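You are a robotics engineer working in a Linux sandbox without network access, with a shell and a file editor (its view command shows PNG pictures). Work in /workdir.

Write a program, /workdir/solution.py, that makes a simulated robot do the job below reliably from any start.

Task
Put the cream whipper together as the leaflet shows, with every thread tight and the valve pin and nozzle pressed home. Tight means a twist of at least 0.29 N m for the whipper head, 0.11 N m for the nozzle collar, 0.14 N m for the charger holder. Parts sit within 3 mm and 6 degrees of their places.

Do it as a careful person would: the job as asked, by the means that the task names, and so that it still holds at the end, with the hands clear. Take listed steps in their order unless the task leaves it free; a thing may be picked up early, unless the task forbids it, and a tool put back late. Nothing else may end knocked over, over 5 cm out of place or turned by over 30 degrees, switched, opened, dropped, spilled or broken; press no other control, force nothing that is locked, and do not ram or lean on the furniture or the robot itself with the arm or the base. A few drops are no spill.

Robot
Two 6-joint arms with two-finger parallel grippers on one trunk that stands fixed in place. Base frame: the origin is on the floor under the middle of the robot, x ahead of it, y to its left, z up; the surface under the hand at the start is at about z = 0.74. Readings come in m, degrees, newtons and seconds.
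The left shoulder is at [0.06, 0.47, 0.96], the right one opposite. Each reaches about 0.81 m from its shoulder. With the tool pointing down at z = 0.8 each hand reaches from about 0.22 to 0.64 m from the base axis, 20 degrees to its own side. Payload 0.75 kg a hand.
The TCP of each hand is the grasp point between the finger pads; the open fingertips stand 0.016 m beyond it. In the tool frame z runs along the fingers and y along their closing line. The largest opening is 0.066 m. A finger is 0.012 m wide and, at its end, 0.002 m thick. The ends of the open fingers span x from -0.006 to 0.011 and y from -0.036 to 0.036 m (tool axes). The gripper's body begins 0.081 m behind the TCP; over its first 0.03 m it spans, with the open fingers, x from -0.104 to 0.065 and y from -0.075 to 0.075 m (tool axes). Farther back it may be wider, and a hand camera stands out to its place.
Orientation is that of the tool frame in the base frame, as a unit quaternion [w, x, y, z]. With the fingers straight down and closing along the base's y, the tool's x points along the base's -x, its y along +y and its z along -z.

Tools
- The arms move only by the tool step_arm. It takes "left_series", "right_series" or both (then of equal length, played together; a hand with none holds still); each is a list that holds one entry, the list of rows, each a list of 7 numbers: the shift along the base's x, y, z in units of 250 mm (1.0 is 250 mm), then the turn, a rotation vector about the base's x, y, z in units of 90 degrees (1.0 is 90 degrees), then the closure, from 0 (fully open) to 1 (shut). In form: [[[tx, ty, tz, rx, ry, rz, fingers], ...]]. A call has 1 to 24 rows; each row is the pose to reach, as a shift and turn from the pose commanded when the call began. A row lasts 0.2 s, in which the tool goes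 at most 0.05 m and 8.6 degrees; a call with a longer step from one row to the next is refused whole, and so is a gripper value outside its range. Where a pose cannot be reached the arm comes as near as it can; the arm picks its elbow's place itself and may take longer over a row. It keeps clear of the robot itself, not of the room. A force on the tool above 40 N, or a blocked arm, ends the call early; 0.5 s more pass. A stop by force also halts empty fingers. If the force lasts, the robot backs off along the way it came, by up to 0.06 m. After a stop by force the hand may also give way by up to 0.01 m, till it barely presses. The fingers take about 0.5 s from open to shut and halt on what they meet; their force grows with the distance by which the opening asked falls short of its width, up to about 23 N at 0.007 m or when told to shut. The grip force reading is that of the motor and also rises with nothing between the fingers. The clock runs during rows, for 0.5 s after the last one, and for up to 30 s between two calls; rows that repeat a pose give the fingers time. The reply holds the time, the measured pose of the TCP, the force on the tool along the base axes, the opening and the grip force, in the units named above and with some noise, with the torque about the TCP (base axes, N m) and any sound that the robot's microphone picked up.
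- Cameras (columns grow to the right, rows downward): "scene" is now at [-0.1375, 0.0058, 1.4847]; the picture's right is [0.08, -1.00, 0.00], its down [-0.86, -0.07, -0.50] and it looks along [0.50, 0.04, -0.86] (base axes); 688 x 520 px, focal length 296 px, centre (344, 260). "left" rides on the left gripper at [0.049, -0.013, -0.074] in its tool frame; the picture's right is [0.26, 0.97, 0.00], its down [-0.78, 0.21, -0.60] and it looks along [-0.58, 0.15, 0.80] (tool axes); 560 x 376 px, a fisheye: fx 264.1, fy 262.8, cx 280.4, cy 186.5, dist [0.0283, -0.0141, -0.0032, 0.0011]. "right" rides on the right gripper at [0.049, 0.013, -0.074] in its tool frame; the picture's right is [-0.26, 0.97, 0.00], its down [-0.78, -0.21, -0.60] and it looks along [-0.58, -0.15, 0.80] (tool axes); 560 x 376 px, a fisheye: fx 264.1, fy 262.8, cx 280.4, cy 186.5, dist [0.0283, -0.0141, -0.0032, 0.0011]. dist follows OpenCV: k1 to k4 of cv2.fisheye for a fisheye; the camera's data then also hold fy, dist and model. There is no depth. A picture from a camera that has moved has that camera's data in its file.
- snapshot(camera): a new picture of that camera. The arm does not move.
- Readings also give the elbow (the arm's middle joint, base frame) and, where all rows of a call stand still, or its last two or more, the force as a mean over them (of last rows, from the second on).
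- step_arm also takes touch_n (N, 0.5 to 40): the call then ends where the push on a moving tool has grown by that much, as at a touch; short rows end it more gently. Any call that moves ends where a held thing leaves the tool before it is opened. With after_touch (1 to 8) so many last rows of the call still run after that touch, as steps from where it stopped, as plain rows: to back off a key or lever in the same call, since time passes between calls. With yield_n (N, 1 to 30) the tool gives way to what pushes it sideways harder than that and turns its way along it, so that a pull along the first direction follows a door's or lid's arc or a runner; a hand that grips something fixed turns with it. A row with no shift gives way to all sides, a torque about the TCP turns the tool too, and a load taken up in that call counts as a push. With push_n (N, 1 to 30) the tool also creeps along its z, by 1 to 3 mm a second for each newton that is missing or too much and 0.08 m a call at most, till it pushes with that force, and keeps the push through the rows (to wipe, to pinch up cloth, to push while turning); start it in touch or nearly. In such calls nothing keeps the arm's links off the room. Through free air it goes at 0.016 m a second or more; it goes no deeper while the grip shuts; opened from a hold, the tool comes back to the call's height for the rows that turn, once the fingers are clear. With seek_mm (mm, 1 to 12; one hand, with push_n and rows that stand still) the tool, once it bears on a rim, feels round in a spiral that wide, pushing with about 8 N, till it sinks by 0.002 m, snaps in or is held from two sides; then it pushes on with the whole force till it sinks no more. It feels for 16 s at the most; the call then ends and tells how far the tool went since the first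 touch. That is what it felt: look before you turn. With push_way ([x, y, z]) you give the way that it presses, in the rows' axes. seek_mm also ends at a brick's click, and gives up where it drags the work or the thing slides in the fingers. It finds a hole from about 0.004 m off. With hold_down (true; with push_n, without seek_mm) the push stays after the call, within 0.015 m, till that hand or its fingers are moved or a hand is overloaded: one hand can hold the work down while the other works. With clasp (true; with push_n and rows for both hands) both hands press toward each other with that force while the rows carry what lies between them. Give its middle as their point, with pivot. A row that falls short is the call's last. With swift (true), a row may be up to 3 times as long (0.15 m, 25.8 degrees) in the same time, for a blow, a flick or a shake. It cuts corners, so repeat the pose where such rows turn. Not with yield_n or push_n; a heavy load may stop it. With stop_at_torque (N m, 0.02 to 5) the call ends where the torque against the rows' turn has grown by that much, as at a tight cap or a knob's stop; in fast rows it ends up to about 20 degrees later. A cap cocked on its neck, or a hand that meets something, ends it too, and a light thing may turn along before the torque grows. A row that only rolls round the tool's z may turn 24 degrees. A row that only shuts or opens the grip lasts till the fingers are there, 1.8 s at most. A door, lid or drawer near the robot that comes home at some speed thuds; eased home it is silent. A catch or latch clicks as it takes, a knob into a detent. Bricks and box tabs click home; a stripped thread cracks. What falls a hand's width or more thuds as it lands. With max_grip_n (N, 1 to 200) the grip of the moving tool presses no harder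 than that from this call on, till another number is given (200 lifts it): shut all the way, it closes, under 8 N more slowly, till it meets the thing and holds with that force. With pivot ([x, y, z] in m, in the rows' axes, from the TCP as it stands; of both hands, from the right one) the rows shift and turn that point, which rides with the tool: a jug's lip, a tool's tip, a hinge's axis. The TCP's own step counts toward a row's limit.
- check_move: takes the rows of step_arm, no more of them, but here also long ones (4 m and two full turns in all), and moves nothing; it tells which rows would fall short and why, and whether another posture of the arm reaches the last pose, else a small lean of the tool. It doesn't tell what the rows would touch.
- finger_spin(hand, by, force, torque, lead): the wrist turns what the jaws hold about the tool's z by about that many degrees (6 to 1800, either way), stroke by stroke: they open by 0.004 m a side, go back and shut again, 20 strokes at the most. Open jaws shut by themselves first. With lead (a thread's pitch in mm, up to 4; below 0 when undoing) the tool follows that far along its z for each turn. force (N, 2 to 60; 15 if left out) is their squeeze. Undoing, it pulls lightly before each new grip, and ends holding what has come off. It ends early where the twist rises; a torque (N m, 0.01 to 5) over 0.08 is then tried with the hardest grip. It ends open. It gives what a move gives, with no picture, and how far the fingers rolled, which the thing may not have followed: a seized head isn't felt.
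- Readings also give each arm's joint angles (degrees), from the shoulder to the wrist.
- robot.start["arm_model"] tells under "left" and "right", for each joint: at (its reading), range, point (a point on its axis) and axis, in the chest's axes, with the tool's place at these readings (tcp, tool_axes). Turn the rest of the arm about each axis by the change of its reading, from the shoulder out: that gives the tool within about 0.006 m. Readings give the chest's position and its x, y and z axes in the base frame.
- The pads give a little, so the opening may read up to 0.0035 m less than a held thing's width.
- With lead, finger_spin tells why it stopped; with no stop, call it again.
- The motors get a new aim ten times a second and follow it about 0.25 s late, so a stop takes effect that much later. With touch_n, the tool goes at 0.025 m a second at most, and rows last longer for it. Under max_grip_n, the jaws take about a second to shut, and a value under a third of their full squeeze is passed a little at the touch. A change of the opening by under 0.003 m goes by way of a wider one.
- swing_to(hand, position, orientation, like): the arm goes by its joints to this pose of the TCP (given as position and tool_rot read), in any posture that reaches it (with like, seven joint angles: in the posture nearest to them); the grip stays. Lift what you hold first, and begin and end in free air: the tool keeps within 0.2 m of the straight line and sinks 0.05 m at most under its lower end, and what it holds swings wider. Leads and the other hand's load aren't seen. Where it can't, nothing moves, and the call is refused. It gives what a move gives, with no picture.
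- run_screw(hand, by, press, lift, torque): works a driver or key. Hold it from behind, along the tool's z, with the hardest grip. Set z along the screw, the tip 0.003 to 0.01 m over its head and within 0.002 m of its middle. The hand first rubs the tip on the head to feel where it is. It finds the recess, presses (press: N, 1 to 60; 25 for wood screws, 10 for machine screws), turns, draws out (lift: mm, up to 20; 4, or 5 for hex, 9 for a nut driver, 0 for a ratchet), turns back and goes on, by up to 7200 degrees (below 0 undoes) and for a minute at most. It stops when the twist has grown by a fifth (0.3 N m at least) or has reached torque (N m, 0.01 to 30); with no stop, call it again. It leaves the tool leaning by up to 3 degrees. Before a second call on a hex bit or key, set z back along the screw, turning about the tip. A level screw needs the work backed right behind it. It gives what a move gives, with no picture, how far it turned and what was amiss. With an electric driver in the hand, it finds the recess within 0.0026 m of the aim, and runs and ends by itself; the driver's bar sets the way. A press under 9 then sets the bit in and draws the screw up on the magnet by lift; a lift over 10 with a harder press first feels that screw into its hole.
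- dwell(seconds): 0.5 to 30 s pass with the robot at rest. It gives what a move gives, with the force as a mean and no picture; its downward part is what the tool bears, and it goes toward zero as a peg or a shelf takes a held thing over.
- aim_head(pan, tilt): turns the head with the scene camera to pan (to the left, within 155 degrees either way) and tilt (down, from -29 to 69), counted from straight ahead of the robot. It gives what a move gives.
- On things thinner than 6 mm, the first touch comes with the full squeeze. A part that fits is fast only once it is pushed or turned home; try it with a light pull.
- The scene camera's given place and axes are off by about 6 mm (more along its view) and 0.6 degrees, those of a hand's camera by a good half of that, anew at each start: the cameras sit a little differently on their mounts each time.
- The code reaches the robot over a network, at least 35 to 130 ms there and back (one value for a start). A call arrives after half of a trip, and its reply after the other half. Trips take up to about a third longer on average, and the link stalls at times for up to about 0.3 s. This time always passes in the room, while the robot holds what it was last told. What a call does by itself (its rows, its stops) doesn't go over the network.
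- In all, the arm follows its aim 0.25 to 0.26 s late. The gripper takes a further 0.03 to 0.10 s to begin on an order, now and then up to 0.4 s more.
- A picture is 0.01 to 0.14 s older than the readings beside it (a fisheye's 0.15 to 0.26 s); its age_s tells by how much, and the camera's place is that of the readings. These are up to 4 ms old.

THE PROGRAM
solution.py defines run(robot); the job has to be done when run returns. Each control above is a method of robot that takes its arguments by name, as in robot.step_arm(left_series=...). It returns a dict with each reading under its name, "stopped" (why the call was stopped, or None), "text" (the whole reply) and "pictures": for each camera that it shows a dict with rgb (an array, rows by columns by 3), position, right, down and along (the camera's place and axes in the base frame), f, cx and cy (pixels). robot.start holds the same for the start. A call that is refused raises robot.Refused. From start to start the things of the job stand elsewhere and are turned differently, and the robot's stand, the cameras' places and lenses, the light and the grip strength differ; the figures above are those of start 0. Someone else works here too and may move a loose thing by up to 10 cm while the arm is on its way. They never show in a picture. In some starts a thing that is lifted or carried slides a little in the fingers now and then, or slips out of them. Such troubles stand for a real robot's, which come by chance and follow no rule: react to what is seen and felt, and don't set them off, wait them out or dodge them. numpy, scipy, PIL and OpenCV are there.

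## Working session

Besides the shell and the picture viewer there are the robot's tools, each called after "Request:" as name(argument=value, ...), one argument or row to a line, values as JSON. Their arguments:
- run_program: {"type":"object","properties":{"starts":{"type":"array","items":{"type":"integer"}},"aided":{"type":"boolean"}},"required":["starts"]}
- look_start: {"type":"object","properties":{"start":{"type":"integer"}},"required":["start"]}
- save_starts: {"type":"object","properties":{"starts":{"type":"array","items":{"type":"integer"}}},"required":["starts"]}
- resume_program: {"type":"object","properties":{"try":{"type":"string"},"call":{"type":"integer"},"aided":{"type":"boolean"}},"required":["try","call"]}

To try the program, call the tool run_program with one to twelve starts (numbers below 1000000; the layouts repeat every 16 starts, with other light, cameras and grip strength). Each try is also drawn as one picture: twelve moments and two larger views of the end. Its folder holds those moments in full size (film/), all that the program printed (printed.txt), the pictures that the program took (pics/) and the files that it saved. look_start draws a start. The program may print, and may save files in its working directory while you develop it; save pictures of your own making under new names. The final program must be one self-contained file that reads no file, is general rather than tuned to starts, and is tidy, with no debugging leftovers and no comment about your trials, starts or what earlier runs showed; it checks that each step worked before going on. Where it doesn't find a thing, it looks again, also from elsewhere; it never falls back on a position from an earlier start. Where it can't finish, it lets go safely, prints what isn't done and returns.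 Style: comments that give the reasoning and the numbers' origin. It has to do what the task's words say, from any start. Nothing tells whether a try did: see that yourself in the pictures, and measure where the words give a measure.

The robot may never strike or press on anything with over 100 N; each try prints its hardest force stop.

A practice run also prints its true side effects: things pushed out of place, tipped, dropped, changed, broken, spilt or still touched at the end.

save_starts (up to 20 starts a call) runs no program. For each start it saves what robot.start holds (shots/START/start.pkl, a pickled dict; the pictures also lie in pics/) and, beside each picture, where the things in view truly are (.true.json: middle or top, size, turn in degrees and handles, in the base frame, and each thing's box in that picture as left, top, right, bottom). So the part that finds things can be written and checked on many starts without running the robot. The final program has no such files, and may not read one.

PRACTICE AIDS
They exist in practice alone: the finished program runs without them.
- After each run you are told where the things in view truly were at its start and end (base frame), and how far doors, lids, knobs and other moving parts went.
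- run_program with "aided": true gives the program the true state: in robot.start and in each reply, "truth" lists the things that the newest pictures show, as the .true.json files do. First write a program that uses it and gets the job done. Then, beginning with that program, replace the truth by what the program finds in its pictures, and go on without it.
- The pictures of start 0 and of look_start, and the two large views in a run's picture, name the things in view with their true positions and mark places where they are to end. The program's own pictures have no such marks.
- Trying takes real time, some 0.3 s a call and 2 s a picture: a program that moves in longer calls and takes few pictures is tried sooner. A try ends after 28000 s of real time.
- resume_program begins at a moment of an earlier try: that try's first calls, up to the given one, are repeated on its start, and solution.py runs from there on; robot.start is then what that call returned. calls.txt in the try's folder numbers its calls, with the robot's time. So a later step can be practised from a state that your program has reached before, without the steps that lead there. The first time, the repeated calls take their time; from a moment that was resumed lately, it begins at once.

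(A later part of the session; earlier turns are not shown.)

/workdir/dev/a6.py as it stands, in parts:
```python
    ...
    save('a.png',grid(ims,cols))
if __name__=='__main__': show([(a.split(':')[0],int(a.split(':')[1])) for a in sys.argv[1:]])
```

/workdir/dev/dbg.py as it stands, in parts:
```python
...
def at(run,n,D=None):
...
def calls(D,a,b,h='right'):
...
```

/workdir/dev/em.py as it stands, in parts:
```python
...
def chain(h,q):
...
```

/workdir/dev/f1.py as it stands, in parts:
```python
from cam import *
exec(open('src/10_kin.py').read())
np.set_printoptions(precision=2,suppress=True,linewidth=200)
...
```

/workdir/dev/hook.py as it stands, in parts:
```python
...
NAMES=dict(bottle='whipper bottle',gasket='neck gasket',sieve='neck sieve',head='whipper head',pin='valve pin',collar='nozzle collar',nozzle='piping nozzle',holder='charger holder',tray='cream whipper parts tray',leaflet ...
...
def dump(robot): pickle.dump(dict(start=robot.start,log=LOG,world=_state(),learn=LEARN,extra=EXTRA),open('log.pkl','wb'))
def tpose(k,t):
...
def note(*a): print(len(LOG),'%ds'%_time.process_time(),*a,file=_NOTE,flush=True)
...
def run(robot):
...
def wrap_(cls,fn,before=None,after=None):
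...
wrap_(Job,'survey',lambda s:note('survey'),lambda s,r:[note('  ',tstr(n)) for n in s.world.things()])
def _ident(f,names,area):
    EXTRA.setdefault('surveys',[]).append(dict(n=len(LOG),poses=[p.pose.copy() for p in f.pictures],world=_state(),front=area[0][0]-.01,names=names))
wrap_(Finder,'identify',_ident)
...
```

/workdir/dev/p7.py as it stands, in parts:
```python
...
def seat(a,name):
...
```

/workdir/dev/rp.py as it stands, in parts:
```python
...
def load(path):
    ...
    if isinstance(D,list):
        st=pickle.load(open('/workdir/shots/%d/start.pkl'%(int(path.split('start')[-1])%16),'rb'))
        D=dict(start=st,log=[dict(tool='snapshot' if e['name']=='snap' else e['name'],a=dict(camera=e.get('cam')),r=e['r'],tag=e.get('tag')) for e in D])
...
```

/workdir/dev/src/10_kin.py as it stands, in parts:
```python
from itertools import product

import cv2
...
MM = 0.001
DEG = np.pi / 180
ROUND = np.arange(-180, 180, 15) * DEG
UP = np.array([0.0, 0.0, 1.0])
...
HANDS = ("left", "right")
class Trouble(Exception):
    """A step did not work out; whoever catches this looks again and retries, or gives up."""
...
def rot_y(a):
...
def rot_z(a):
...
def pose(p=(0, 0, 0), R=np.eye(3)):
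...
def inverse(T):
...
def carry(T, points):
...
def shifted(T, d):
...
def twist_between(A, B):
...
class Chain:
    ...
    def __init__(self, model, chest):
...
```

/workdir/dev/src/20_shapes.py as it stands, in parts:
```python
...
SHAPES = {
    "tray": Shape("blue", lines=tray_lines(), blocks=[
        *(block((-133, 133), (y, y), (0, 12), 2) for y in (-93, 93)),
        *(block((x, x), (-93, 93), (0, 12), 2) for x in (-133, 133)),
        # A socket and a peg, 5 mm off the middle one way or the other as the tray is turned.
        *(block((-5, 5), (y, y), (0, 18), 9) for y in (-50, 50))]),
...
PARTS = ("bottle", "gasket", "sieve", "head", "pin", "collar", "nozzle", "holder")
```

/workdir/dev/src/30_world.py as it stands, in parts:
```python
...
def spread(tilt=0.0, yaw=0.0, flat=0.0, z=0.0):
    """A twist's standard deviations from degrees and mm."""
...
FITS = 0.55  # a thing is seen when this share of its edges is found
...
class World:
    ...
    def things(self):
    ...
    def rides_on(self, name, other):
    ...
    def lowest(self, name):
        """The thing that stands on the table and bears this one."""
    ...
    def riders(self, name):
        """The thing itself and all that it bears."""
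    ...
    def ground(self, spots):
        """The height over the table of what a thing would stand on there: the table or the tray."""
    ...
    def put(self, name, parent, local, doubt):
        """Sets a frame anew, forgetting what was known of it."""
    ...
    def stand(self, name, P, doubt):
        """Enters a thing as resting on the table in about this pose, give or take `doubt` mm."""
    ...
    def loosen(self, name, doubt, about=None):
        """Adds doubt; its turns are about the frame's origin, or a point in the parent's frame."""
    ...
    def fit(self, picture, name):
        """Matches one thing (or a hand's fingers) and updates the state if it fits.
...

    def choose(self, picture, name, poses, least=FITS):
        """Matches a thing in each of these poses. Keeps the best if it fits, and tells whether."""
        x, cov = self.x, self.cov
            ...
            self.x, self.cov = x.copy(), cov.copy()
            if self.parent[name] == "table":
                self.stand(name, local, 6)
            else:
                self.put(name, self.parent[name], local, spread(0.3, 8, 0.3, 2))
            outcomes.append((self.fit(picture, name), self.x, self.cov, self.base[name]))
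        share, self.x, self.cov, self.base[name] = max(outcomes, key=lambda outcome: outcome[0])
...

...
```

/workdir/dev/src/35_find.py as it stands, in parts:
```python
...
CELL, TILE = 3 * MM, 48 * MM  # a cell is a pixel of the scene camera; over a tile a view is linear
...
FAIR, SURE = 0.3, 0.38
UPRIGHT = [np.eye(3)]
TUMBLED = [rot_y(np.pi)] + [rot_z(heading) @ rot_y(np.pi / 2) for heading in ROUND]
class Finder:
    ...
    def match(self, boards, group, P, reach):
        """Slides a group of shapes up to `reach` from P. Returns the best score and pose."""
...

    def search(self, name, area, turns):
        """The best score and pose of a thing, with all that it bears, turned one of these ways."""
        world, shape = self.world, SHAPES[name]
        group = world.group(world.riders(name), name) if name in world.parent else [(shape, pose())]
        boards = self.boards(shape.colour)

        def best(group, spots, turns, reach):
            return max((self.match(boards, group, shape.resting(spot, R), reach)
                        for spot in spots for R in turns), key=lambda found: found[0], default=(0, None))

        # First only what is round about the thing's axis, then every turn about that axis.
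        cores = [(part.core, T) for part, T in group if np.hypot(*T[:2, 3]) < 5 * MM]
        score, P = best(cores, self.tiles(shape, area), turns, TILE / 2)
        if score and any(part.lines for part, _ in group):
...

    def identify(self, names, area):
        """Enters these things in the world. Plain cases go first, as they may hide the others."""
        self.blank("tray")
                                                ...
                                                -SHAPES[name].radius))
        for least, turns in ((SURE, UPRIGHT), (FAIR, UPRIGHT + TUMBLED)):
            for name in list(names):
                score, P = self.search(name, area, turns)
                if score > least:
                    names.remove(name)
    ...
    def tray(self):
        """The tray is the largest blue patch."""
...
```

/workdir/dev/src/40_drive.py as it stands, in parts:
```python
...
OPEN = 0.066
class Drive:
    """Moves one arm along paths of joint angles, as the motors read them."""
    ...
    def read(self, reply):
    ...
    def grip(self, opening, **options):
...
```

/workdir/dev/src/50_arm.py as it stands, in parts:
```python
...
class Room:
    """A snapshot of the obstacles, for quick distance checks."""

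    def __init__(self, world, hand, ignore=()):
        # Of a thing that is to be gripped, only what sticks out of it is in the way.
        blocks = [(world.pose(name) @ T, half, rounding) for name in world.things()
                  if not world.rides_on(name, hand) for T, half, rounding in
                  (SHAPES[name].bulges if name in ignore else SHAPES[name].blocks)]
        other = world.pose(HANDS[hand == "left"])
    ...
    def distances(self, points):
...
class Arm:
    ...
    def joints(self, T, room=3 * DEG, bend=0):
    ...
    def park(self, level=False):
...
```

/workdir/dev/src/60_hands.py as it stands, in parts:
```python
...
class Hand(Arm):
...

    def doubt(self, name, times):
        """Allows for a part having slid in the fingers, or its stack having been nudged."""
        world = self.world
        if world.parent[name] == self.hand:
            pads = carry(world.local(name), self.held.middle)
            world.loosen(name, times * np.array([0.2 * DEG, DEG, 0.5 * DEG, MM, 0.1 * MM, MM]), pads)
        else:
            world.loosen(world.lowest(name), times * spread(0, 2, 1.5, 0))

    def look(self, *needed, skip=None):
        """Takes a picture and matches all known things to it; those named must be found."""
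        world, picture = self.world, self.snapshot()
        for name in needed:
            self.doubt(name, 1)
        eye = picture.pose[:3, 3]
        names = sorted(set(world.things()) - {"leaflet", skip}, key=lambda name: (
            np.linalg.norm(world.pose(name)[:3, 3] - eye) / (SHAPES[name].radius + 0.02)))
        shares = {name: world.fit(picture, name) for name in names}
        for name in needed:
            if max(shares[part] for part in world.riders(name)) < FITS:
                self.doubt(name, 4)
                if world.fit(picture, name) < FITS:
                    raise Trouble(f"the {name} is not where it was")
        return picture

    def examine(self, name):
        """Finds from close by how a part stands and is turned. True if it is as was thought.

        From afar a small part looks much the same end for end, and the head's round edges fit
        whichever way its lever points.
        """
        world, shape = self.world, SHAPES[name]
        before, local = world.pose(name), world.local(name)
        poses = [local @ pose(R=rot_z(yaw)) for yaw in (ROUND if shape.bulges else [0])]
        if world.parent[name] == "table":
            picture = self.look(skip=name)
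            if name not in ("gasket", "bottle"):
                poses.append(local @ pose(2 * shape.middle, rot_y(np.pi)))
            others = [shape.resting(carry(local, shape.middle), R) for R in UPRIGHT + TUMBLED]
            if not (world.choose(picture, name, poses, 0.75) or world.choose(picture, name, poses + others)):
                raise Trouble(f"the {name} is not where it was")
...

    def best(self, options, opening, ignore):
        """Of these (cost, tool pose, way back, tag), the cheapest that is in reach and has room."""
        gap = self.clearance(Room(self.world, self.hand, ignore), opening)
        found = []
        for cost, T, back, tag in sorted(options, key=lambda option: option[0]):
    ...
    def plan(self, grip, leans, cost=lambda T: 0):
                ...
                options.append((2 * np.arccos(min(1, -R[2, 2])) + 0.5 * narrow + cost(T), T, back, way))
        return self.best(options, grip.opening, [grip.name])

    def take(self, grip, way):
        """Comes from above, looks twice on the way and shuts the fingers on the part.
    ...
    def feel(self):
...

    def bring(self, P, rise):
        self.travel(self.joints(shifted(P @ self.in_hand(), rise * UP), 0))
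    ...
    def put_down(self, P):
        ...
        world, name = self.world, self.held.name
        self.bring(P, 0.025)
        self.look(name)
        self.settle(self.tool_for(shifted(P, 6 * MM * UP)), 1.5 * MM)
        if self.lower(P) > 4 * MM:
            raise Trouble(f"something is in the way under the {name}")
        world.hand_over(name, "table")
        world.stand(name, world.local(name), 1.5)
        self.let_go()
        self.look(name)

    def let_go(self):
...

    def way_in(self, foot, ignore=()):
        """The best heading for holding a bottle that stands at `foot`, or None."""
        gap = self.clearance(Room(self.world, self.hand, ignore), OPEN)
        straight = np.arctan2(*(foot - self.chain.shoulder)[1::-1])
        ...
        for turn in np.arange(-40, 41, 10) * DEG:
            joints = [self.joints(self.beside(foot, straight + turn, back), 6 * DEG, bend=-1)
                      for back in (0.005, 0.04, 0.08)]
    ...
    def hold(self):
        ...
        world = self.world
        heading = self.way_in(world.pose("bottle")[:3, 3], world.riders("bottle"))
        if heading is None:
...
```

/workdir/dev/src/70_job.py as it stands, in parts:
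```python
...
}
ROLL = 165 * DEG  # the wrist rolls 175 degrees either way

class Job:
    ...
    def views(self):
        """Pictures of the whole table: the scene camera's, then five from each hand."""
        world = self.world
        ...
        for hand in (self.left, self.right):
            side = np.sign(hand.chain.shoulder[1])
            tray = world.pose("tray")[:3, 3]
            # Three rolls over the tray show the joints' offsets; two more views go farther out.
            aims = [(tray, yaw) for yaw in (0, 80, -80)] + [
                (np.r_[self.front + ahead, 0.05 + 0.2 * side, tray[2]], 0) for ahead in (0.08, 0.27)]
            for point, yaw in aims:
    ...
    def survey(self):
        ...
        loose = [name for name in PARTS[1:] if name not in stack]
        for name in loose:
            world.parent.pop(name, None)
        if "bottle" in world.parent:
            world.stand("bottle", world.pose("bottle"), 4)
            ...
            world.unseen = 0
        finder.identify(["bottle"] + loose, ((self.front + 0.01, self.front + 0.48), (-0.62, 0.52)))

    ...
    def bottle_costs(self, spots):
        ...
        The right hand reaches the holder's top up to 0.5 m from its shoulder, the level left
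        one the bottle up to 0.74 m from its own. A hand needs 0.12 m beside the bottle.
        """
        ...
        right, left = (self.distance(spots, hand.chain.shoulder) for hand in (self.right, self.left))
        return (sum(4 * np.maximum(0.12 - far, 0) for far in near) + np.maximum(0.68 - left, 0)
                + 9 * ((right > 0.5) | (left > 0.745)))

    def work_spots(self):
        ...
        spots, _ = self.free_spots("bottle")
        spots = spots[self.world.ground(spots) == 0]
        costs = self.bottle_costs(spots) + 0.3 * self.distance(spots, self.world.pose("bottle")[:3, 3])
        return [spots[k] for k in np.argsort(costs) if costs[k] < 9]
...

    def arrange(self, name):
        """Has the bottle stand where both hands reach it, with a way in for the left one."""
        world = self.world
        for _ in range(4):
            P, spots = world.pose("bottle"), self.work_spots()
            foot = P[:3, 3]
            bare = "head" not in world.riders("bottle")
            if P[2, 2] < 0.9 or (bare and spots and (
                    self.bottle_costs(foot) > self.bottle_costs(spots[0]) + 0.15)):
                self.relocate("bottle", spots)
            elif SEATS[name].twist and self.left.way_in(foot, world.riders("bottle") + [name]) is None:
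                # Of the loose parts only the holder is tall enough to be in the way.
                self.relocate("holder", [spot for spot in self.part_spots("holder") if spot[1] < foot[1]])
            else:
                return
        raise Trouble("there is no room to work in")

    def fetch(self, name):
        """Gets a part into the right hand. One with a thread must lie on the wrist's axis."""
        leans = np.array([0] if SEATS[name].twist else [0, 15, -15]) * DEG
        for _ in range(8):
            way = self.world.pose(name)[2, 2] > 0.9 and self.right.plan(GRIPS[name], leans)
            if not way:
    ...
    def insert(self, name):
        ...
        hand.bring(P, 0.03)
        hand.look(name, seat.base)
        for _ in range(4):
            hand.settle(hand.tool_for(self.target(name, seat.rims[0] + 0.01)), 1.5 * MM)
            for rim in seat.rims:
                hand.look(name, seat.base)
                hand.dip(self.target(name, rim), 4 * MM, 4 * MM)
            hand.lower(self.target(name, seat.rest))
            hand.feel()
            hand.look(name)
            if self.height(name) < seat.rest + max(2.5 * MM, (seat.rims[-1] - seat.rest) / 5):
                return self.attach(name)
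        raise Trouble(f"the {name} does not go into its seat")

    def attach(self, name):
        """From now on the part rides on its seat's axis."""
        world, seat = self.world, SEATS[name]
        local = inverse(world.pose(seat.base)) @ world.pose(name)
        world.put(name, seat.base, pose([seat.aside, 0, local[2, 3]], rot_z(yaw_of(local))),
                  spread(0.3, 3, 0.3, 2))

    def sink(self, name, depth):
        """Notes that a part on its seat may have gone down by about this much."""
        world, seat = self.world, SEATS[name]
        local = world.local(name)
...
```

```bash
cd /workdir/dev; export OMP_NUM_THREADS=1 OPENBLAS_NUM_THREADS=1
python3 - <<'E'
def sub(p,*pairs):
    s=open(p).read()
    for a,b in zip(pairs[::2],pairs[1::2]):
        assert s.count(a)==1,(p,a,s.count(a)); s=s.replace(a,b)
    open(p,'w').write(s)
open('ed.py','w').write('''def sub(p,*pairs):
    s=open(p).read()
    for a,b in zip(pairs[::2],pairs[1::2]):
        assert s.count(a)==1,(p,a,s.count(a)); s=s.replace(a,b)
    open(p,'w').write(s)
def span(p,a,b,new):
    s=open(p).read(); i=s.index(a); j=s.index(b,i) if b else len(s); open(p,'w').write(s[:i]+new+s[j:])
''')
exec(open('ed.py').read())
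sub('src/30_world.py','''    def choose(self, picture, name, poses, least=FITS):
        """Matches a thing in each of these poses. Keeps the best if it fits, and tells whether."""''','''    def choose(self, picture, name, poses, enter, least=FITS):
        """Matches a thing, entered in each of these poses. Keeps the best if it fits; tells whether."""''',
'''            if self.parent[name] == "table":
                self.stand(name, local, 6)
            else:
                self.put(name, self.parent[name], local, spread(0.3, 8, 0.3, 2))
''','''            enter(local)
''')
span('src/60_hands.py','    def doubt(self','    def best(self','''    def doubt(self, name, times):
        """Allows for a part having slid in the fingers, or its stack having been nudged."""
        world = self.world
        if world.parent[name] == self.hand:
            pads = carry(world.local(name), self.held.middle)
            world.loosen(name, times * np.array([0.2 * DEG, DEG, 0.5 * DEG, MM, 0.1 * MM, MM]), pads)
        else:
            world.loosen(world.lowest(name), times * spread(0, 2, 1.5, 0))

    def look(self, *needed, skip=None):
        """Takes a picture and matches all known things to it; those named must be found."""
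        world, picture = self.world, self.snapshot()
        for name in needed:
            self.doubt(name, 1)
        eye = picture.pose[:3, 3]
        names = sorted(set(world.things()) - {"leaflet", skip}, key=lambda name: (
            np.linalg.norm(world.pose(name)[:3, 3] - eye) / (SHAPES[name].radius + 0.02)))
        shares = {name: world.fit(picture, name) for name in names}
        for name in needed:
            if max(shares[part] for part in world.riders(name)) < FITS and not self.regain(picture, name):
                raise Trouble(f"the {name} is not where it was")
        return picture

    def regain(self, picture, name):
        """Searches more widely. A held part that has met something swivels between the pads."""
        world = self.world
        if world.parent[name] != self.hand:
            self.doubt(name, 4)
            return world.fit(picture, name) >= FITS

        def enter(local):
            world.put(name, self.hand, local, spread())
            self.doubt(name, 4)

        local = world.local(name)
        pads = pose(carry(local, self.held.middle))
        return world.choose(picture, name, [pads @ pose(R=rot_y(swivel * DEG)) @ inverse(pads) @ local
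                                            for swivel in range(-60, 61, 10)], enter)

    def examine(self, name):
        """Finds from close by how a part stands and is turned. True if it is as was thought.

        From afar a small part looks much the same end for end, and the head's round edges fit
        whichever way its lever points.
        """
        world, shape = self.world, SHAPES[name]
        before, local, parent = world.pose(name), world.local(name), world.parent[name]
        poses = [local @ pose(R=rot_z(yaw)) for yaw in (ROUND if shape.bulges else [0])]
        if parent == "table":
            picture, enter = self.look(skip=name), partial(world.stand, name, doubt=6)
            if name not in ("gasket", "bottle"):
                poses.append(local @ pose(2 * shape.middle, rot_y(np.pi)))
            others = [shape.resting(carry(local, shape.middle), R) for R in UPRIGHT + TUMBLED]
            if not (world.choose(picture, name, poses, enter, 0.75)
                    or world.choose(picture, name, poses + others, enter)):
                raise Trouble(f"the {name} is not where it was")
        else:
            picture = self.look(name)
            if shape.bulges:
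                world.choose(picture, name, poses, partial(world.put, name, parent, doubt=spread(0.3, 8, 0.3, 2)))
        return np.linalg.norm(twist_between(before, world.pose(name))[:3]) < 12 * DEG

''')
sub('src/10_kin.py','from itertools import product\n','from contextlib import suppress\nfrom functools import partial\nfrom itertools import product\n')
sub('src/60_hands.py','''        self.bring(P, 0.025)
        self.look(name)
        self.settle(self.tool_for(shifted(P, 6 * MM * UP)), 1.5 * MM)
        if self.lower(P) > 4 * MM:
            raise Trouble(f"something is in the way under the {name}")
''','''        self.bring(P, 0.025)
        with suppress(Trouble):  # what is felt between the pads can be set down by feel as well
            self.look(name)
        self.settle(self.tool_for(shifted(P, 6 * MM * UP)), 1.5 * MM)
        self.lower(P)
''','''        self.let_go()
        self.look(name)
''','''        self.let_go()
        self.examine(name)
''','''    def best(self, options, opening, ignore):''','''    def best(self, options, grip):''',
'''Room(self.world, self.hand, ignore), opening)
        found''','''Room(self.world, self.hand, gripped=grip.name), grip.opening)
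        found''',
'''        return self.best(options, grip.opening, [grip.name])

    def take''','''        return self.best(options, grip)

    def take''','''        return self.best(options, grip.opening, [grip.name])

    def in_hand''','''        return self.best(options, grip)

    def in_hand''',
'''self.joints(self.beside(foot, straight + turn, back), 6 * DEG, bend=-1)''','''self.joints(self.beside(foot, straight + turn, back), 4 * DEG, bend=-1)''',
'''Room(self.world, self.hand, ignore), OPEN)''','''Room(self.world, self.hand, self.world.riders("bottle") + list(gone)), OPEN)''',
'''def way_in(self, foot, ignore=()):''','''def way_in(self, foot, gone=()):''',
'''self.way_in(world.pose("bottle")[:3, 3], world.riders("bottle"))''','''self.way_in(world.pose("bottle")[:3, 3])''')
sub('src/50_arm.py','def __init__(self, world, hand, ignore=()):','def __init__(self, world, hand, gone=(), gripped=None):',
'''                  if not world.rides_on(name, hand) for T, half, rounding in
                  (SHAPES[name].bulges if name in ignore else SHAPES[name].blocks)]''','''                  if name not in gone and not world.rides_on(name, hand) for T, half, rounding in
                  (SHAPES[name].bulges if name == gripped else SHAPES[name].blocks)]''')
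sub('src/35_find.py','''    def identify(self, names, area):
        """Enters these things in the world. Plain cases go first, as they may hide the others."""''','''    def identify(self, names, area, last):
        """Enters these things in the world: those still in their `last` pose, then plain cases."""''',
'''        for least, turns in ((SURE, UPRIGHT), (FAIR, UPRIGHT + TUMBLED)):
            for name in list(names):
                score, P = self.search(name, area, turns)
''','''        for least, turns in ((FAIR, None), (SURE, UPRIGHT), (FAIR, UPRIGHT + TUMBLED)):
            for name in [name for name in names if turns or name in last]:
                score, P = self.search(name, area, turns) if turns else self.match(
                    self.boards(SHAPES[name].colour), self.cores(name), last[name], 3 * CELL)
''','''    def search(self, name, area, turns):
        """The best score and pose of a thing, with all that it bears, turned one of these ways."""
        world, shape = self.world, SHAPES[name]
        group = world.group(world.riders(name), name) if name in world.parent else [(shape, pose())]
        boards = self.boards(shape.colour)
''','''    def group(self, name):
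        world = self.world
        return world.group(world.riders(name), name) if name in world.parent else [(SHAPES[name], pose())]

    def cores(self, name):
        """What of a thing, and of all that it bears, is round about its axis."""
        return [(part.core, T) for part, T in self.group(name) if np.hypot(*T[:2, 3]) < 5 * MM]

    def search(self, name, area, turns):
        """The best score and pose of a thing, with all that it bears, turned one of these ways."""
        shape, group = SHAPES[name], self.group(name)
        boards = self.boards(shape.colour)
''','''        # First only what is round about the thing's axis, then every turn about that axis.
        cores = [(part.core, T) for part, T in group if np.hypot(*T[:2, 3]) < 5 * MM]
        score, P = best(cores, self''','''        score, P = best(self.cores(name), self''',
'''            return max((self.match(boards, group, shape.resting(spot, R), reach)
                        for spot in spots for R in turns), key=lambda found: found[0], default=(0, None))
''','''            found = [self.match(boards, group, shape.resting(spot, R), reach)
                     for spot in spots for R in turns]
            # With 25 ways to lie, clutter comes to match one of them: each gets a handicap.
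            return max(((score - 0.05 * (P[2, 2] < 0.9), P) for score, P in found),
                       key=lambda pair: pair[0], default=(0, None))
''')
sub('src/70_job.py','''        for name in loose:
            world.parent.pop(name, None)
''','''        last = {name: world.local(name) for name in PARTS if world.parent.get(name) == "table"}
        for name in loose:
            world.parent.pop(name, None)
''','''((self.front + 0.01, self.front + 0.48), (-0.62, 0.52)))''','''((self.front + 0.035, self.front + 0.47), (-0.6, 0.5)), last)''',
'''            aims = [(tray, yaw) for yaw in (0, 80, -80)] + [
                (np.r_[self.front + ahead, 0.05 + 0.2 * side, tray[2]], 0) for ahead in (0.08, 0.27)]''',
'''            aims = [(tray, yaw) for yaw in (0, 80, -80)] + [
                (np.r_[self.front + ahead, y, tray[2]], 0) for ahead, y in STRIPS[hand.hand]]''',
'''            side = np.sign(hand.chain.shoulder[1])
''','','''two more views go farther out''','''the others cover the table''',
'''the scene camera's, then five from each hand''','''the scene camera's, then some from each hand''',
'''ROLL = 165''','''# A hand's camera sees a strip 0.16 m deep and 0.6 m wide: how far from the front edge, and its y.
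STRIPS = {"left": [(0.08, 0.25), (0.28, 0.25)],
          "right": [(0.08, -0.15), (0.22, -0.15), (0.22, -0.4), (0.08, -0.4)]}
ROLL = 165''','''one the bottle up to 0.74 m''','''one the bottle up to 0.72 m''','''+ np.maximum(0.68 - left, 0)
                + 9 * ((right > 0.5) | (left > 0.745)))''','''+ np.maximum(0.68 - left, 0)
                + 0.3 * (world.ground(spots) > 0) + 9 * ((right > 0.5) | (left > 0.725)))''',
'''        spots = spots[self.world.ground(spots) == 0]
''','')
span('src/70_job.py','    def arrange(','    def fetch(','''    def arrange(self, name):
        """Has the bottle stand where both hands reach it, with a way in for the left one."""
        world = self.world
        for _ in range(6):
            P, spots = world.pose("bottle"), self.work_spots()
            foot, bare = P[:3, 3], "head" not in world.riders("bottle")
            # The left hand's body passes 44 mm over the table, so only the taller parts matter.
            tall = [part for part in ("holder", "head", "collar", "sieve", "nozzle")
                    if world.parent[part] == "table" and part != name]
            if P[2, 2] < 0.9 or (bare and spots and (
                    self.bottle_costs(foot) > self.bottle_costs(spots[0]) + 0.15)):
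                self.relocate("bottle", spots)
            elif not SEATS[name].twist or self.left.way_in(foot, [name]) is not None:
                return
            else:
                part = next((part for k, part in enumerate(tall)
                             if self.left.way_in(foot, [name] + tall[:k + 1]) is not None), "bottle")
                self.relocate(part, spots if part == "bottle" else [
                    spot for spot in self.part_spots(part) if spot[1] < foot[1]])
        raise Trouble("there is no room to work in")

''')
span('src/70_job.py','        hand.look(name, seat.base)\n        for _ in range(4):','    def attach(','''        hand.look(name, seat.base)
        for _ in range(5):
            hand.settle(hand.tool_for(self.target(name, seat.rims[0] + 0.01)), 1.5 * MM)
            hand.look(name, seat.base)
            if seat.twist and not hand.centred():
                raise Trouble(f"the {name} has slid off the wrist's axis")
            if all(self.passes(name, rim) for rim in seat.rims):
                hand.lower(self.target(name, seat.rest))
                hand.feel()
                hand.look(name)
                if self.height(name) < seat.rest + max(2.5 * MM, (seat.rims[-1] - seat.rest) / 5):
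                    return self.attach(name)
        raise Trouble(f"the {name} does not go into its seat")

    def passes(self, name, rim):
        """Takes the held part through a rim. One that catches there swivels in the fingers."""
        hand = self.right
        before = hand.in_hand()
        hand.dip(self.target(name, rim), 4 * MM, 4 * MM)
        hand.look(name, SEATS[name].base)
        return before[2, :3] @ hand.in_hand()[2, :3] > np.cos(4 * DEG)

''')
sub('src/60_hands.py','''    def bring(self''','''    def centred(self):
        """Whether the held part would turn about its own axis as the wrist rolls."""
        local = self.world.local(self.held.name)
        return np.hypot(*local[:2, 3]) < 3.5 * MM and local[2, 2] < -np.cos(3.5 * DEG)

    def bring(self''')
sub('hook.py',"def _ident(f,names,area):","def _ident(f,names,area,last):","area[0][0]-.01","area[0][0]-.035",
"TW=[]","""def _off(s,r,n,rim):
    b=SEATS[n].base; d=carry(inverse(s.world.pose(b)),s.world.pose(n)[:3,3])-[SEATS[n].aside,0,rim]
    note('  passes',r,(s.world.pose(b)[:3,:3]@d*1000).round(1),'F',s.right.drive.force)
wrap_(Job,'passes',after=_off)
TW=[]""")
E
cat > dry.py <<'E'
# kinematics-only dry run of the planning on saved layouts
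exec(open('/workdir/dev/dbg.py').read())
import json,traceback
EV=[]
def _follow(s,path,*a,**k):
    s.q=np.array(path[-1]); EV.append(('m',s.hand,np.array(path)))
Drive.follow=_follow
def _swing(s,q): s.q=np.array(q)
Drive.swing=_swing
Drive.bear=lambda s,*a:None
def _roll(s,a,*b,**k): s.q=s.q+np.eye(6)[5]*a
Drive.roll=_roll
def _grip(s,o,**k): s.width=max(o,.001)
Drive.grip=_grip
def _feel(s): s.drive.width=s.held.width
Hand.feel=_feel; Hand.look=lambda s,*a,**k:None; Hand.examine=lambda s,n:True
def _stroke(s,n,*a):
    s.right.drive.q[5]=145*DEG; s.world.base[n]=s.world.base[n]@pose(R=rot_z(s.world.random.uniform(0,6.28))); s.sink(n,.002); return s.height(n)<SEATS[n].home+1e-4
Job.stroke=_stroke; Job.tighten=lambda s,n:True; Job.survey=lambda s:None
def _press(s,n): s.sink(n,1)
Job.press=_press
OUT=[]
_rel=Job.relocate
def rel(s,n,sp): 
    _rel(s,n,sp); OUT.append('mv:'+n[:3]+('L' if s.world.pose(n)[2,2]<.9 else ''))
Job.relocate=rel
def truth(k):
    T={}
    for f in glob.glob('/workdir/shots/%d/pics/*.true.json'%k):
        j=json.load(open(f)); 
        for t in (j['things'] if isinstance(j,dict) and 'things' in j else j): T.setdefault(t['name'],t)
    return {k:T[n] for k,n in NAMES.items() if n in T}
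def setup(k,seed=0):
    st=pickle.load(open('/workdir/shots/%d/start.pkl'%k,'rb')); J=Job(types.SimpleNamespace(start=st)); W=J.world; T=truth(k); rng=np.random.default_rng(seed*100+k)
    for h in HANDS: W.x[W.slot[h+' joints']]=rng.normal(size=6)*[1,1,1,2.5,2,3]*DEG*(seed>0)
    W.put('tray','table',tpose('tray',T['tray'])@pose([0,0,-tpose('tray',T['tray'])[2,3]]),spread())
    for n in ('leaflet',)+PARTS:
        t=T[n]
        P=tpose(n,t) if t['tilt']<45 or n=='leaflet' else SHAPES[n].resting(np.r_[t['centre'][:2],0],rot_z(t['yaw']*DEG-np.pi/2)@rot_y(np.pi/2))
        W.stand(n,P,0)
    J.front=[.249,.227,.271,.217,.221,.25,.259,.25,.26,.236,.25,.267,.243,.25,.226,.223][k]
    return J,rng
def scatter(J,rng,n,R,near=None,far=.1):
    W=J.world
    for _ in range(2000):
        c=(near if near is not None else W.pose(n)[:3,3])*[1,1,0]+np.r_[rng.uniform(-far,far,2),0]
        P=SHAPES[n].resting(c+UP*W.ground(c),R)
        pts=carry(W.pose('table')@P,SHAPES[n].hull); 
        if c[0]>J.front+.04 and Room(W,'left',W.riders(n)).distances(np.vstack([pts,pts.mean(0)])).min()>.008: W.stand(n,P,0); return
def go(J,hook=None):
    OUT.clear(); t0=time.time(); J.left.park(); J.right.park()
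    try:
        for n in SEATS:
            if hook: hook(n)
            J.mount(n)
            if n=='gasket': OUT.append(str(J.world.pose('bottle')[:2,3].round(2)))
        J.free_hands(); r='ok'
    except Trouble as e: r='FAIL %s: %s @ %s'%(n,e,' '.join(f.name for f in traceback.extract_tb(e.__traceback__)[1:]))
    return '%s | %s | %.0fs'%(r,' '.join(OUT),time.time()-t0)
if __name__=='__main__':
    mode,seed=sys.argv[1],int(sys.argv[2])
    for k in map(int,sys.argv[3:]):
        J,rng=setup(k,seed); tag=''; hook=None
        if mode=='move':
            for n in rng.choice(PARTS,2): scatter(J,rng,n,J.world.pose(n)[:3,:3])
        if mode=='drop':
            who=PARTS[(k+seed)%8]; R=[np.eye(3)] [0] if who=='gasket' else TUMBLED[0] if who=='head' or (who=='sieve' and rng.random()<.5) else TUMBLED[rng.integers(1,25)]; tag=who
            def hook(n):
                if n==who or (who=='bottle' and n=='gasket'): scatter(J,rng,who,R,J.world.pose('bottle')[:3,3],.16)
        print(k,tag,go(J,hook),flush=True)
E
(python3 dry.py plain 0 0 1 2 3 4 5 6 7 > /tmp/a.txt 2>&1 & python3 dry.py plain 0 8 9 10 11 12 13 14 15 > /tmp/b.txt 2>&1; wait); cat /tmp/a.txt /tmp/b.txt | cut -c1-220
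```

```text
0  FAIL pin: the right hand cannot get at the pin @ mount fetch | mv:bot mv:gas [ 0.41 -0.15] mv:sie mv:hea mv:pinL mv:pinL mv:pinL mv:pinL mv:pinL mv:pinL mv:pinL mv:pinL | 31s
1  FAIL gasket: neither hand can move the gasket @ mount fetch rel relocate |  | 2s
Traceback (most recent call last):
  File "/workdir/dev/dry.py", line 63, in <module>
    J,rng=setup(k,seed); tag=''; hook=None
          ~~~~~^^^^^^^^
  File "/workdir/dev/dry.py", line 38, in setup
    t=T[n]
      ~^^^
KeyError: 'leaflet'
8  ok | mv:bot mv:gas [ 0.33 -0.2 ] mv:sie mv:hea mv:hol | 23s
9  FAIL gasket: neither hand can move the gasket @ mount fetch rel relocate | mv:bot | 3s
10  FAIL collar: the right arm cannot go straight there @ mount fetch rel relocate put_down lower line straight | mv:gas [ 0.43 -0.15] mv:sie mv:hea mv:pin | 37s
Traceback (most recent call last):
  File "/workdir/dev/dry.py", line 63, in <module>
    J,rng=setup(k,seed); tag=''; hook=None
          ~~~~~^^^^^^^^
  File "/workdir/dev/dry.py", line 38, in setup
    t=T[n]
      ~^^^
KeyError: 'leaflet'
```

```bash
cd /workdir/dev; export OMP_NUM_THREADS=1 OPENBLAS_NUM_THREADS=1; cat > t.py <<'E'
__name__='x'
exec(open('dry.py').read())
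TT={}
for k in range(16):
    T=truth(k)
    for f in ['023_start%d'%(k+16),'006_start%d'%k,'020_start%d'%k,'020_start%d'%(k+16),'021_start%d'%k,'022_start%d'%k,'018_start%d'%k]:
        if len(T)<10 and glob.glob('../runs/'+f+'/log.pkl'): T={**load('../runs/'+f)['truth'],**T}
    print(k,len(T),' '.join('%s(%.2f,%.2f)'%(n[:3],*T[n]['centre'][:2]) for n in T)); TT[k]=T
pickle.dump(TT,open('truth.pkl','wb'))
E
python3 t.py; python3 - <<'E'
exec(open('ed.py').read())
span('dry.py','def truth(k):','def setup',"def truth(k): return pickle.load(open('/workdir/dev/truth.pkl','rb'))[k]\n")
E
cat > t.py <<'E'
__name__='x'
exec(open('dry.py').read())
for k in (1,9):
    J,_=setup(k); print(go(J)); g=GRIPS['gasket']; sp=J.part_spots('gasket'); print(len(sp),J.apart(sp,5))
    for h in (J.right,J.left): print(h.hand,[(round(l/DEG),h.plan(g,[l])) for l in np.array([-30,-15,0,15,30])*DEG])
J,_=setup(10)
import cProfile,pstats
cProfile.run('print(go(J))','/tmp/prof'); pstats.Stats('/tmp/prof').sort_stats('cumtime').print_stats(22)
for h in (J.left,J.right): print(h.drive.q/DEG,h.pose()[:3,3],h.pose()[:3,2])
E
python3 t.py 2>&1 | cut -c1-200 | grep -v "^$"
```

```text
0 10 bot(0.48,-0.13) gas(0.42,0.40) sie(0.52,0.29) hea(0.41,0.24) pin(0.39,0.01) col(0.39,0.09) noz(0.48,-0.05) hol(0.61,0.21) tra(0.46,0.18) lea(0.70,-0.09)
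1 10 bot(0.34,-0.13) gas(0.37,0.17) sie(0.46,0.22) hea(0.44,0.04) pin(0.26,0.01) col(0.54,0.22) noz(0.48,-0.19) hol(0.28,0.10) tra(0.41,0.13) lea(0.65,-0.07)
2 10 bot(0.45,-0.29) gas(0.42,0.11) sie(0.52,0.11) hea(0.52,-0.18) pin(0.29,0.03) col(0.30,0.08) noz(0.33,-0.25) hol(0.44,-0.17) tra(0.46,0.03) lea(0.71,-0.22)
3 10 bot(0.31,-0.19) gas(0.43,-0.04) sie(0.36,0.10) hea(0.43,-0.24) pin(0.59,0.06) col(0.52,0.21) noz(0.44,0.09) hol(0.31,0.18) tra(0.41,0.03) lea(0.67,-0.23)
4 10 bot(0.47,-0.19) gas(0.36,0.18) sie(0.50,-0.06) hea(0.34,-0.04) pin(0.31,0.02) col(0.43,0.32) noz(0.43,0.20) hol(0.46,-0.13) tra(0.42,0.13) lea(0.67,-0.06)
5 10 bot(0.44,-0.11) gas(0.37,0.21) sie(0.29,0.31) hea(0.44,0.08) pin(0.45,-0.18) col(0.35,-0.15) noz(0.48,0.01) hol(0.52,0.24) tra(0.41,0.13) lea(0.64,-0.04)
6 10 bot(0.34,-0.12) gas(0.44,0.28) sie(0.63,0.25) hea(0.44,-0.08) pin(0.47,-0.14) col(0.54,-0.06) noz(0.50,0.18) hol(0.43,0.36) tra(0.46,0.18) lea(0.69,-0.04)
7 10 bot(0.32,-0.14) gas(0.29,0.28) sie(0.31,0.12) hea(0.44,-0.11) pin(0.30,-0.06) col(0.50,0.14) noz(0.36,-0.07) hol(0.38,0.27) tra(0.36,0.08) lea(0.61,-0.15)
8 10 bot(0.36,-0.20) gas(0.52,0.27) sie(0.34,0.27) hea(0.52,-0.01) pin(0.36,-0.11) col(0.45,-0.23) noz(0.40,-0.01) hol(0.52,-0.11) tra(0.46,0.08) lea(0.70,-0.23)
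9 10 bot(0.44,-0.11) gas(0.37,0.21) sie(0.55,0.30) hea(0.45,0.07) pin(0.56,0.17) col(0.26,-0.11) noz(0.30,-0.09) hol(0.31,-0.14) tra(0.41,0.13) lea(0.64,-0.14)
10 10 bot(0.43,-0.15) gas(0.50,0.25) sie(0.31,0.32) hea(0.49,0.10) pin(0.59,0.19) col(0.42,0.07) noz(0.62,0.19) hol(0.54,0.00) tra(0.46,0.18) lea(0.69,-0.15)
11 10 bot(0.44,-0.07) gas(0.54,0.31) sie(0.54,-0.08) hea(0.49,0.12) pin(0.34,0.22) col(0.47,-0.24) noz(0.30,0.30) hol(0.35,-0.06) tra(0.46,0.13) lea(0.69,-0.15)
12 10 bot(0.30,-0.15) gas(0.36,0.11) sie(0.41,0.01) hea(0.53,0.10) pin(0.34,-0.27) col(0.28,-0.05) noz(0.31,-0.25) hol(0.43,-0.25) tra(0.35,0.06) lea(0.58,-0.19)
13 10 bot(0.33,-0.07) gas(0.27,0.33) sie(0.51,0.31) hea(0.34,0.21) pin(0.43,0.15) col(0.44,-0.07) noz(0.28,0.11) hol(0.48,0.21) tra(0.36,0.13) lea(0.57,-0.04)
14 10 bot(0.45,-0.02) gas(0.40,0.26) sie(0.30,0.36) hea(0.41,0.10) pin(0.45,-0.10) col(0.34,0.08) noz(0.37,-0.11) hol(0.62,0.21) tra(0.39,0.20) lea(0.63,-0.15)
15 10 bot(0.43,-0.16) gas(0.44,0.19) sie(0.41,0.29) hea(0.45,0.06) pin(0.27,-0.04) col(0.35,0.04) noz(0.36,-0.05) hol(0.56,0.25) tra(0.41,0.13) lea(0.67,-0.04)
FAIL gasket: neither hand can move the gasket @ mount fetch rel relocate |  | 2s
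689 [array([ 0.47, -0.1 ,  0.74]), array([ 0.47, -0.13,  0.74]), array([ 0.41, -0.24,  0.74]), array([ 0.38, -0.25,  0.74]), array([ 0.3 , -0.25,  0.74])]
right [(-30, None), (-15, None), (0, None), (15, None), (30, None)]
left [(-30, (np.float64(0.2617993877991494), np.float64(-0.5235987755982988))), (-15, (np.float64(-2.6179938779914944), np.float64(-0.2617993877991494))), (0, (np.float64(-2.6179938779914944), np.floa
FAIL gasket: neither hand can move the gasket @ mount fetch rel relocate | mv:bot | 4s
667 [array([ 0.33, -0.22,  0.74]), array([ 0.3 , -0.22,  0.74]), array([ 0.37, -0.25,  0.74]), array([ 0.34, -0.25,  0.74]), array([ 0.31, -0.25,  0.74])]
right [(-30, None), (-15, None), (0, None), (15, None), (30, None)]
left [(-30, (np.float64(-1.8325957145940461), np.float64(-0.5235987755982988))), (-15, (np.float64(0.7853981633974483), np.float64(-0.2617993877991494))), (0, (np.float64(0.7853981633974483), np.float
FAIL collar: the right arm cannot go straight there @ mount fetch rel relocate put_down lower line straight | mv:gas [ 0.43 -0.15] mv:sie mv:hea mv:pin | 36s
Tue Dec 22 00:26:16 2026    /tmp/prof
         4018287 function calls (3999225 primitive calls) in 36.358 seconds
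   Ordered by: cumulative time
   List reduced from 352 to 22 due to restriction <22>
   ncalls  tottime  percall  cumtime  percall filename:lineno(function)
        1    0.000    0.000   36.358   36.358 {built-in method builtins.exec}
        1    0.000    0.000   36.358   36.358 <string>:1(<module>)
        1    0.000    0.000   36.358   36.358 <string>:45(go)
        5    0.000    0.000   35.841    7.168 /workdir/dev/src/70_job.py:342(mount)
       31    0.022    0.001   28.863    0.931 /workdir/dev/src/50_arm.py:92(travel)
      599    0.289    0.000   27.896    0.047 /workdir/dev/src/50_arm.py:100(leg)
    16814    0.676    0.000   27.698    0.002 /workdir/dev/src/50_arm.py:84(gap)
    16824   21.431    0.001   22.469    0.001 /workdir/dev/src/50_arm.py:35(distances)
        5    0.001    0.000   21.784    4.357 /workdir/dev/src/70_job.py:201(fetch)
        5    0.000    0.000   19.594    3.919 <string>:24(rel)
        5    0.007    0.001   19.592    3.918 /workdir/dev/src/70_job.py:160(relocate)
        9    0.001    0.000   12.560    1.396 /workdir/dev/src/60_hands.py:207(bring)
        1    0.000    0.000   11.983   11.983 /workdir/dev/src/70_job.py:328(screw)
        5    0.000    0.000   11.277    2.255 /workdir/dev/src/60_hands.py:252(put_down)
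        1    0.000    0.000   10.365   10.365 /workdir/dev/src/60_hands.py:297(hold)
       90    0.054    0.001    5.128    0.057 /workdir/dev/src/60_hands.py:102(best)
       74    0.067    0.001    4.921    0.066 /workdir/dev/src/60_hands.py:128(plan)
    33258    1.587    0.000    4.721    0.000 /workdir/dev/src/10_kin.py:107(frames)
       13    0.001    0.000    3.469    0.267 /workdir/dev/src/50_arm.py:141(park)
41471/39551    0.055    0.000    3.089    0.000 {built-in method builtins.min}
     2500    0.008    0.000    3.002    0.001 /workdir/dev/src/60_hands.py:111(<genexpr>)
     7065    0.014    0.000    2.902    0.000 /workdir/dev/src/30_world.py:62(pose)
[ 23.6  -34.6  115.21  -0.    99.39   3.6 ] [0.22 0.4  1.09] [-0.  0. -1.]
[ 55.18  36.25 101.93  11.52  12.14 -15.45] [ 0.35 -0.03  0.77] [ 0.25  0.43 -0.87]
```

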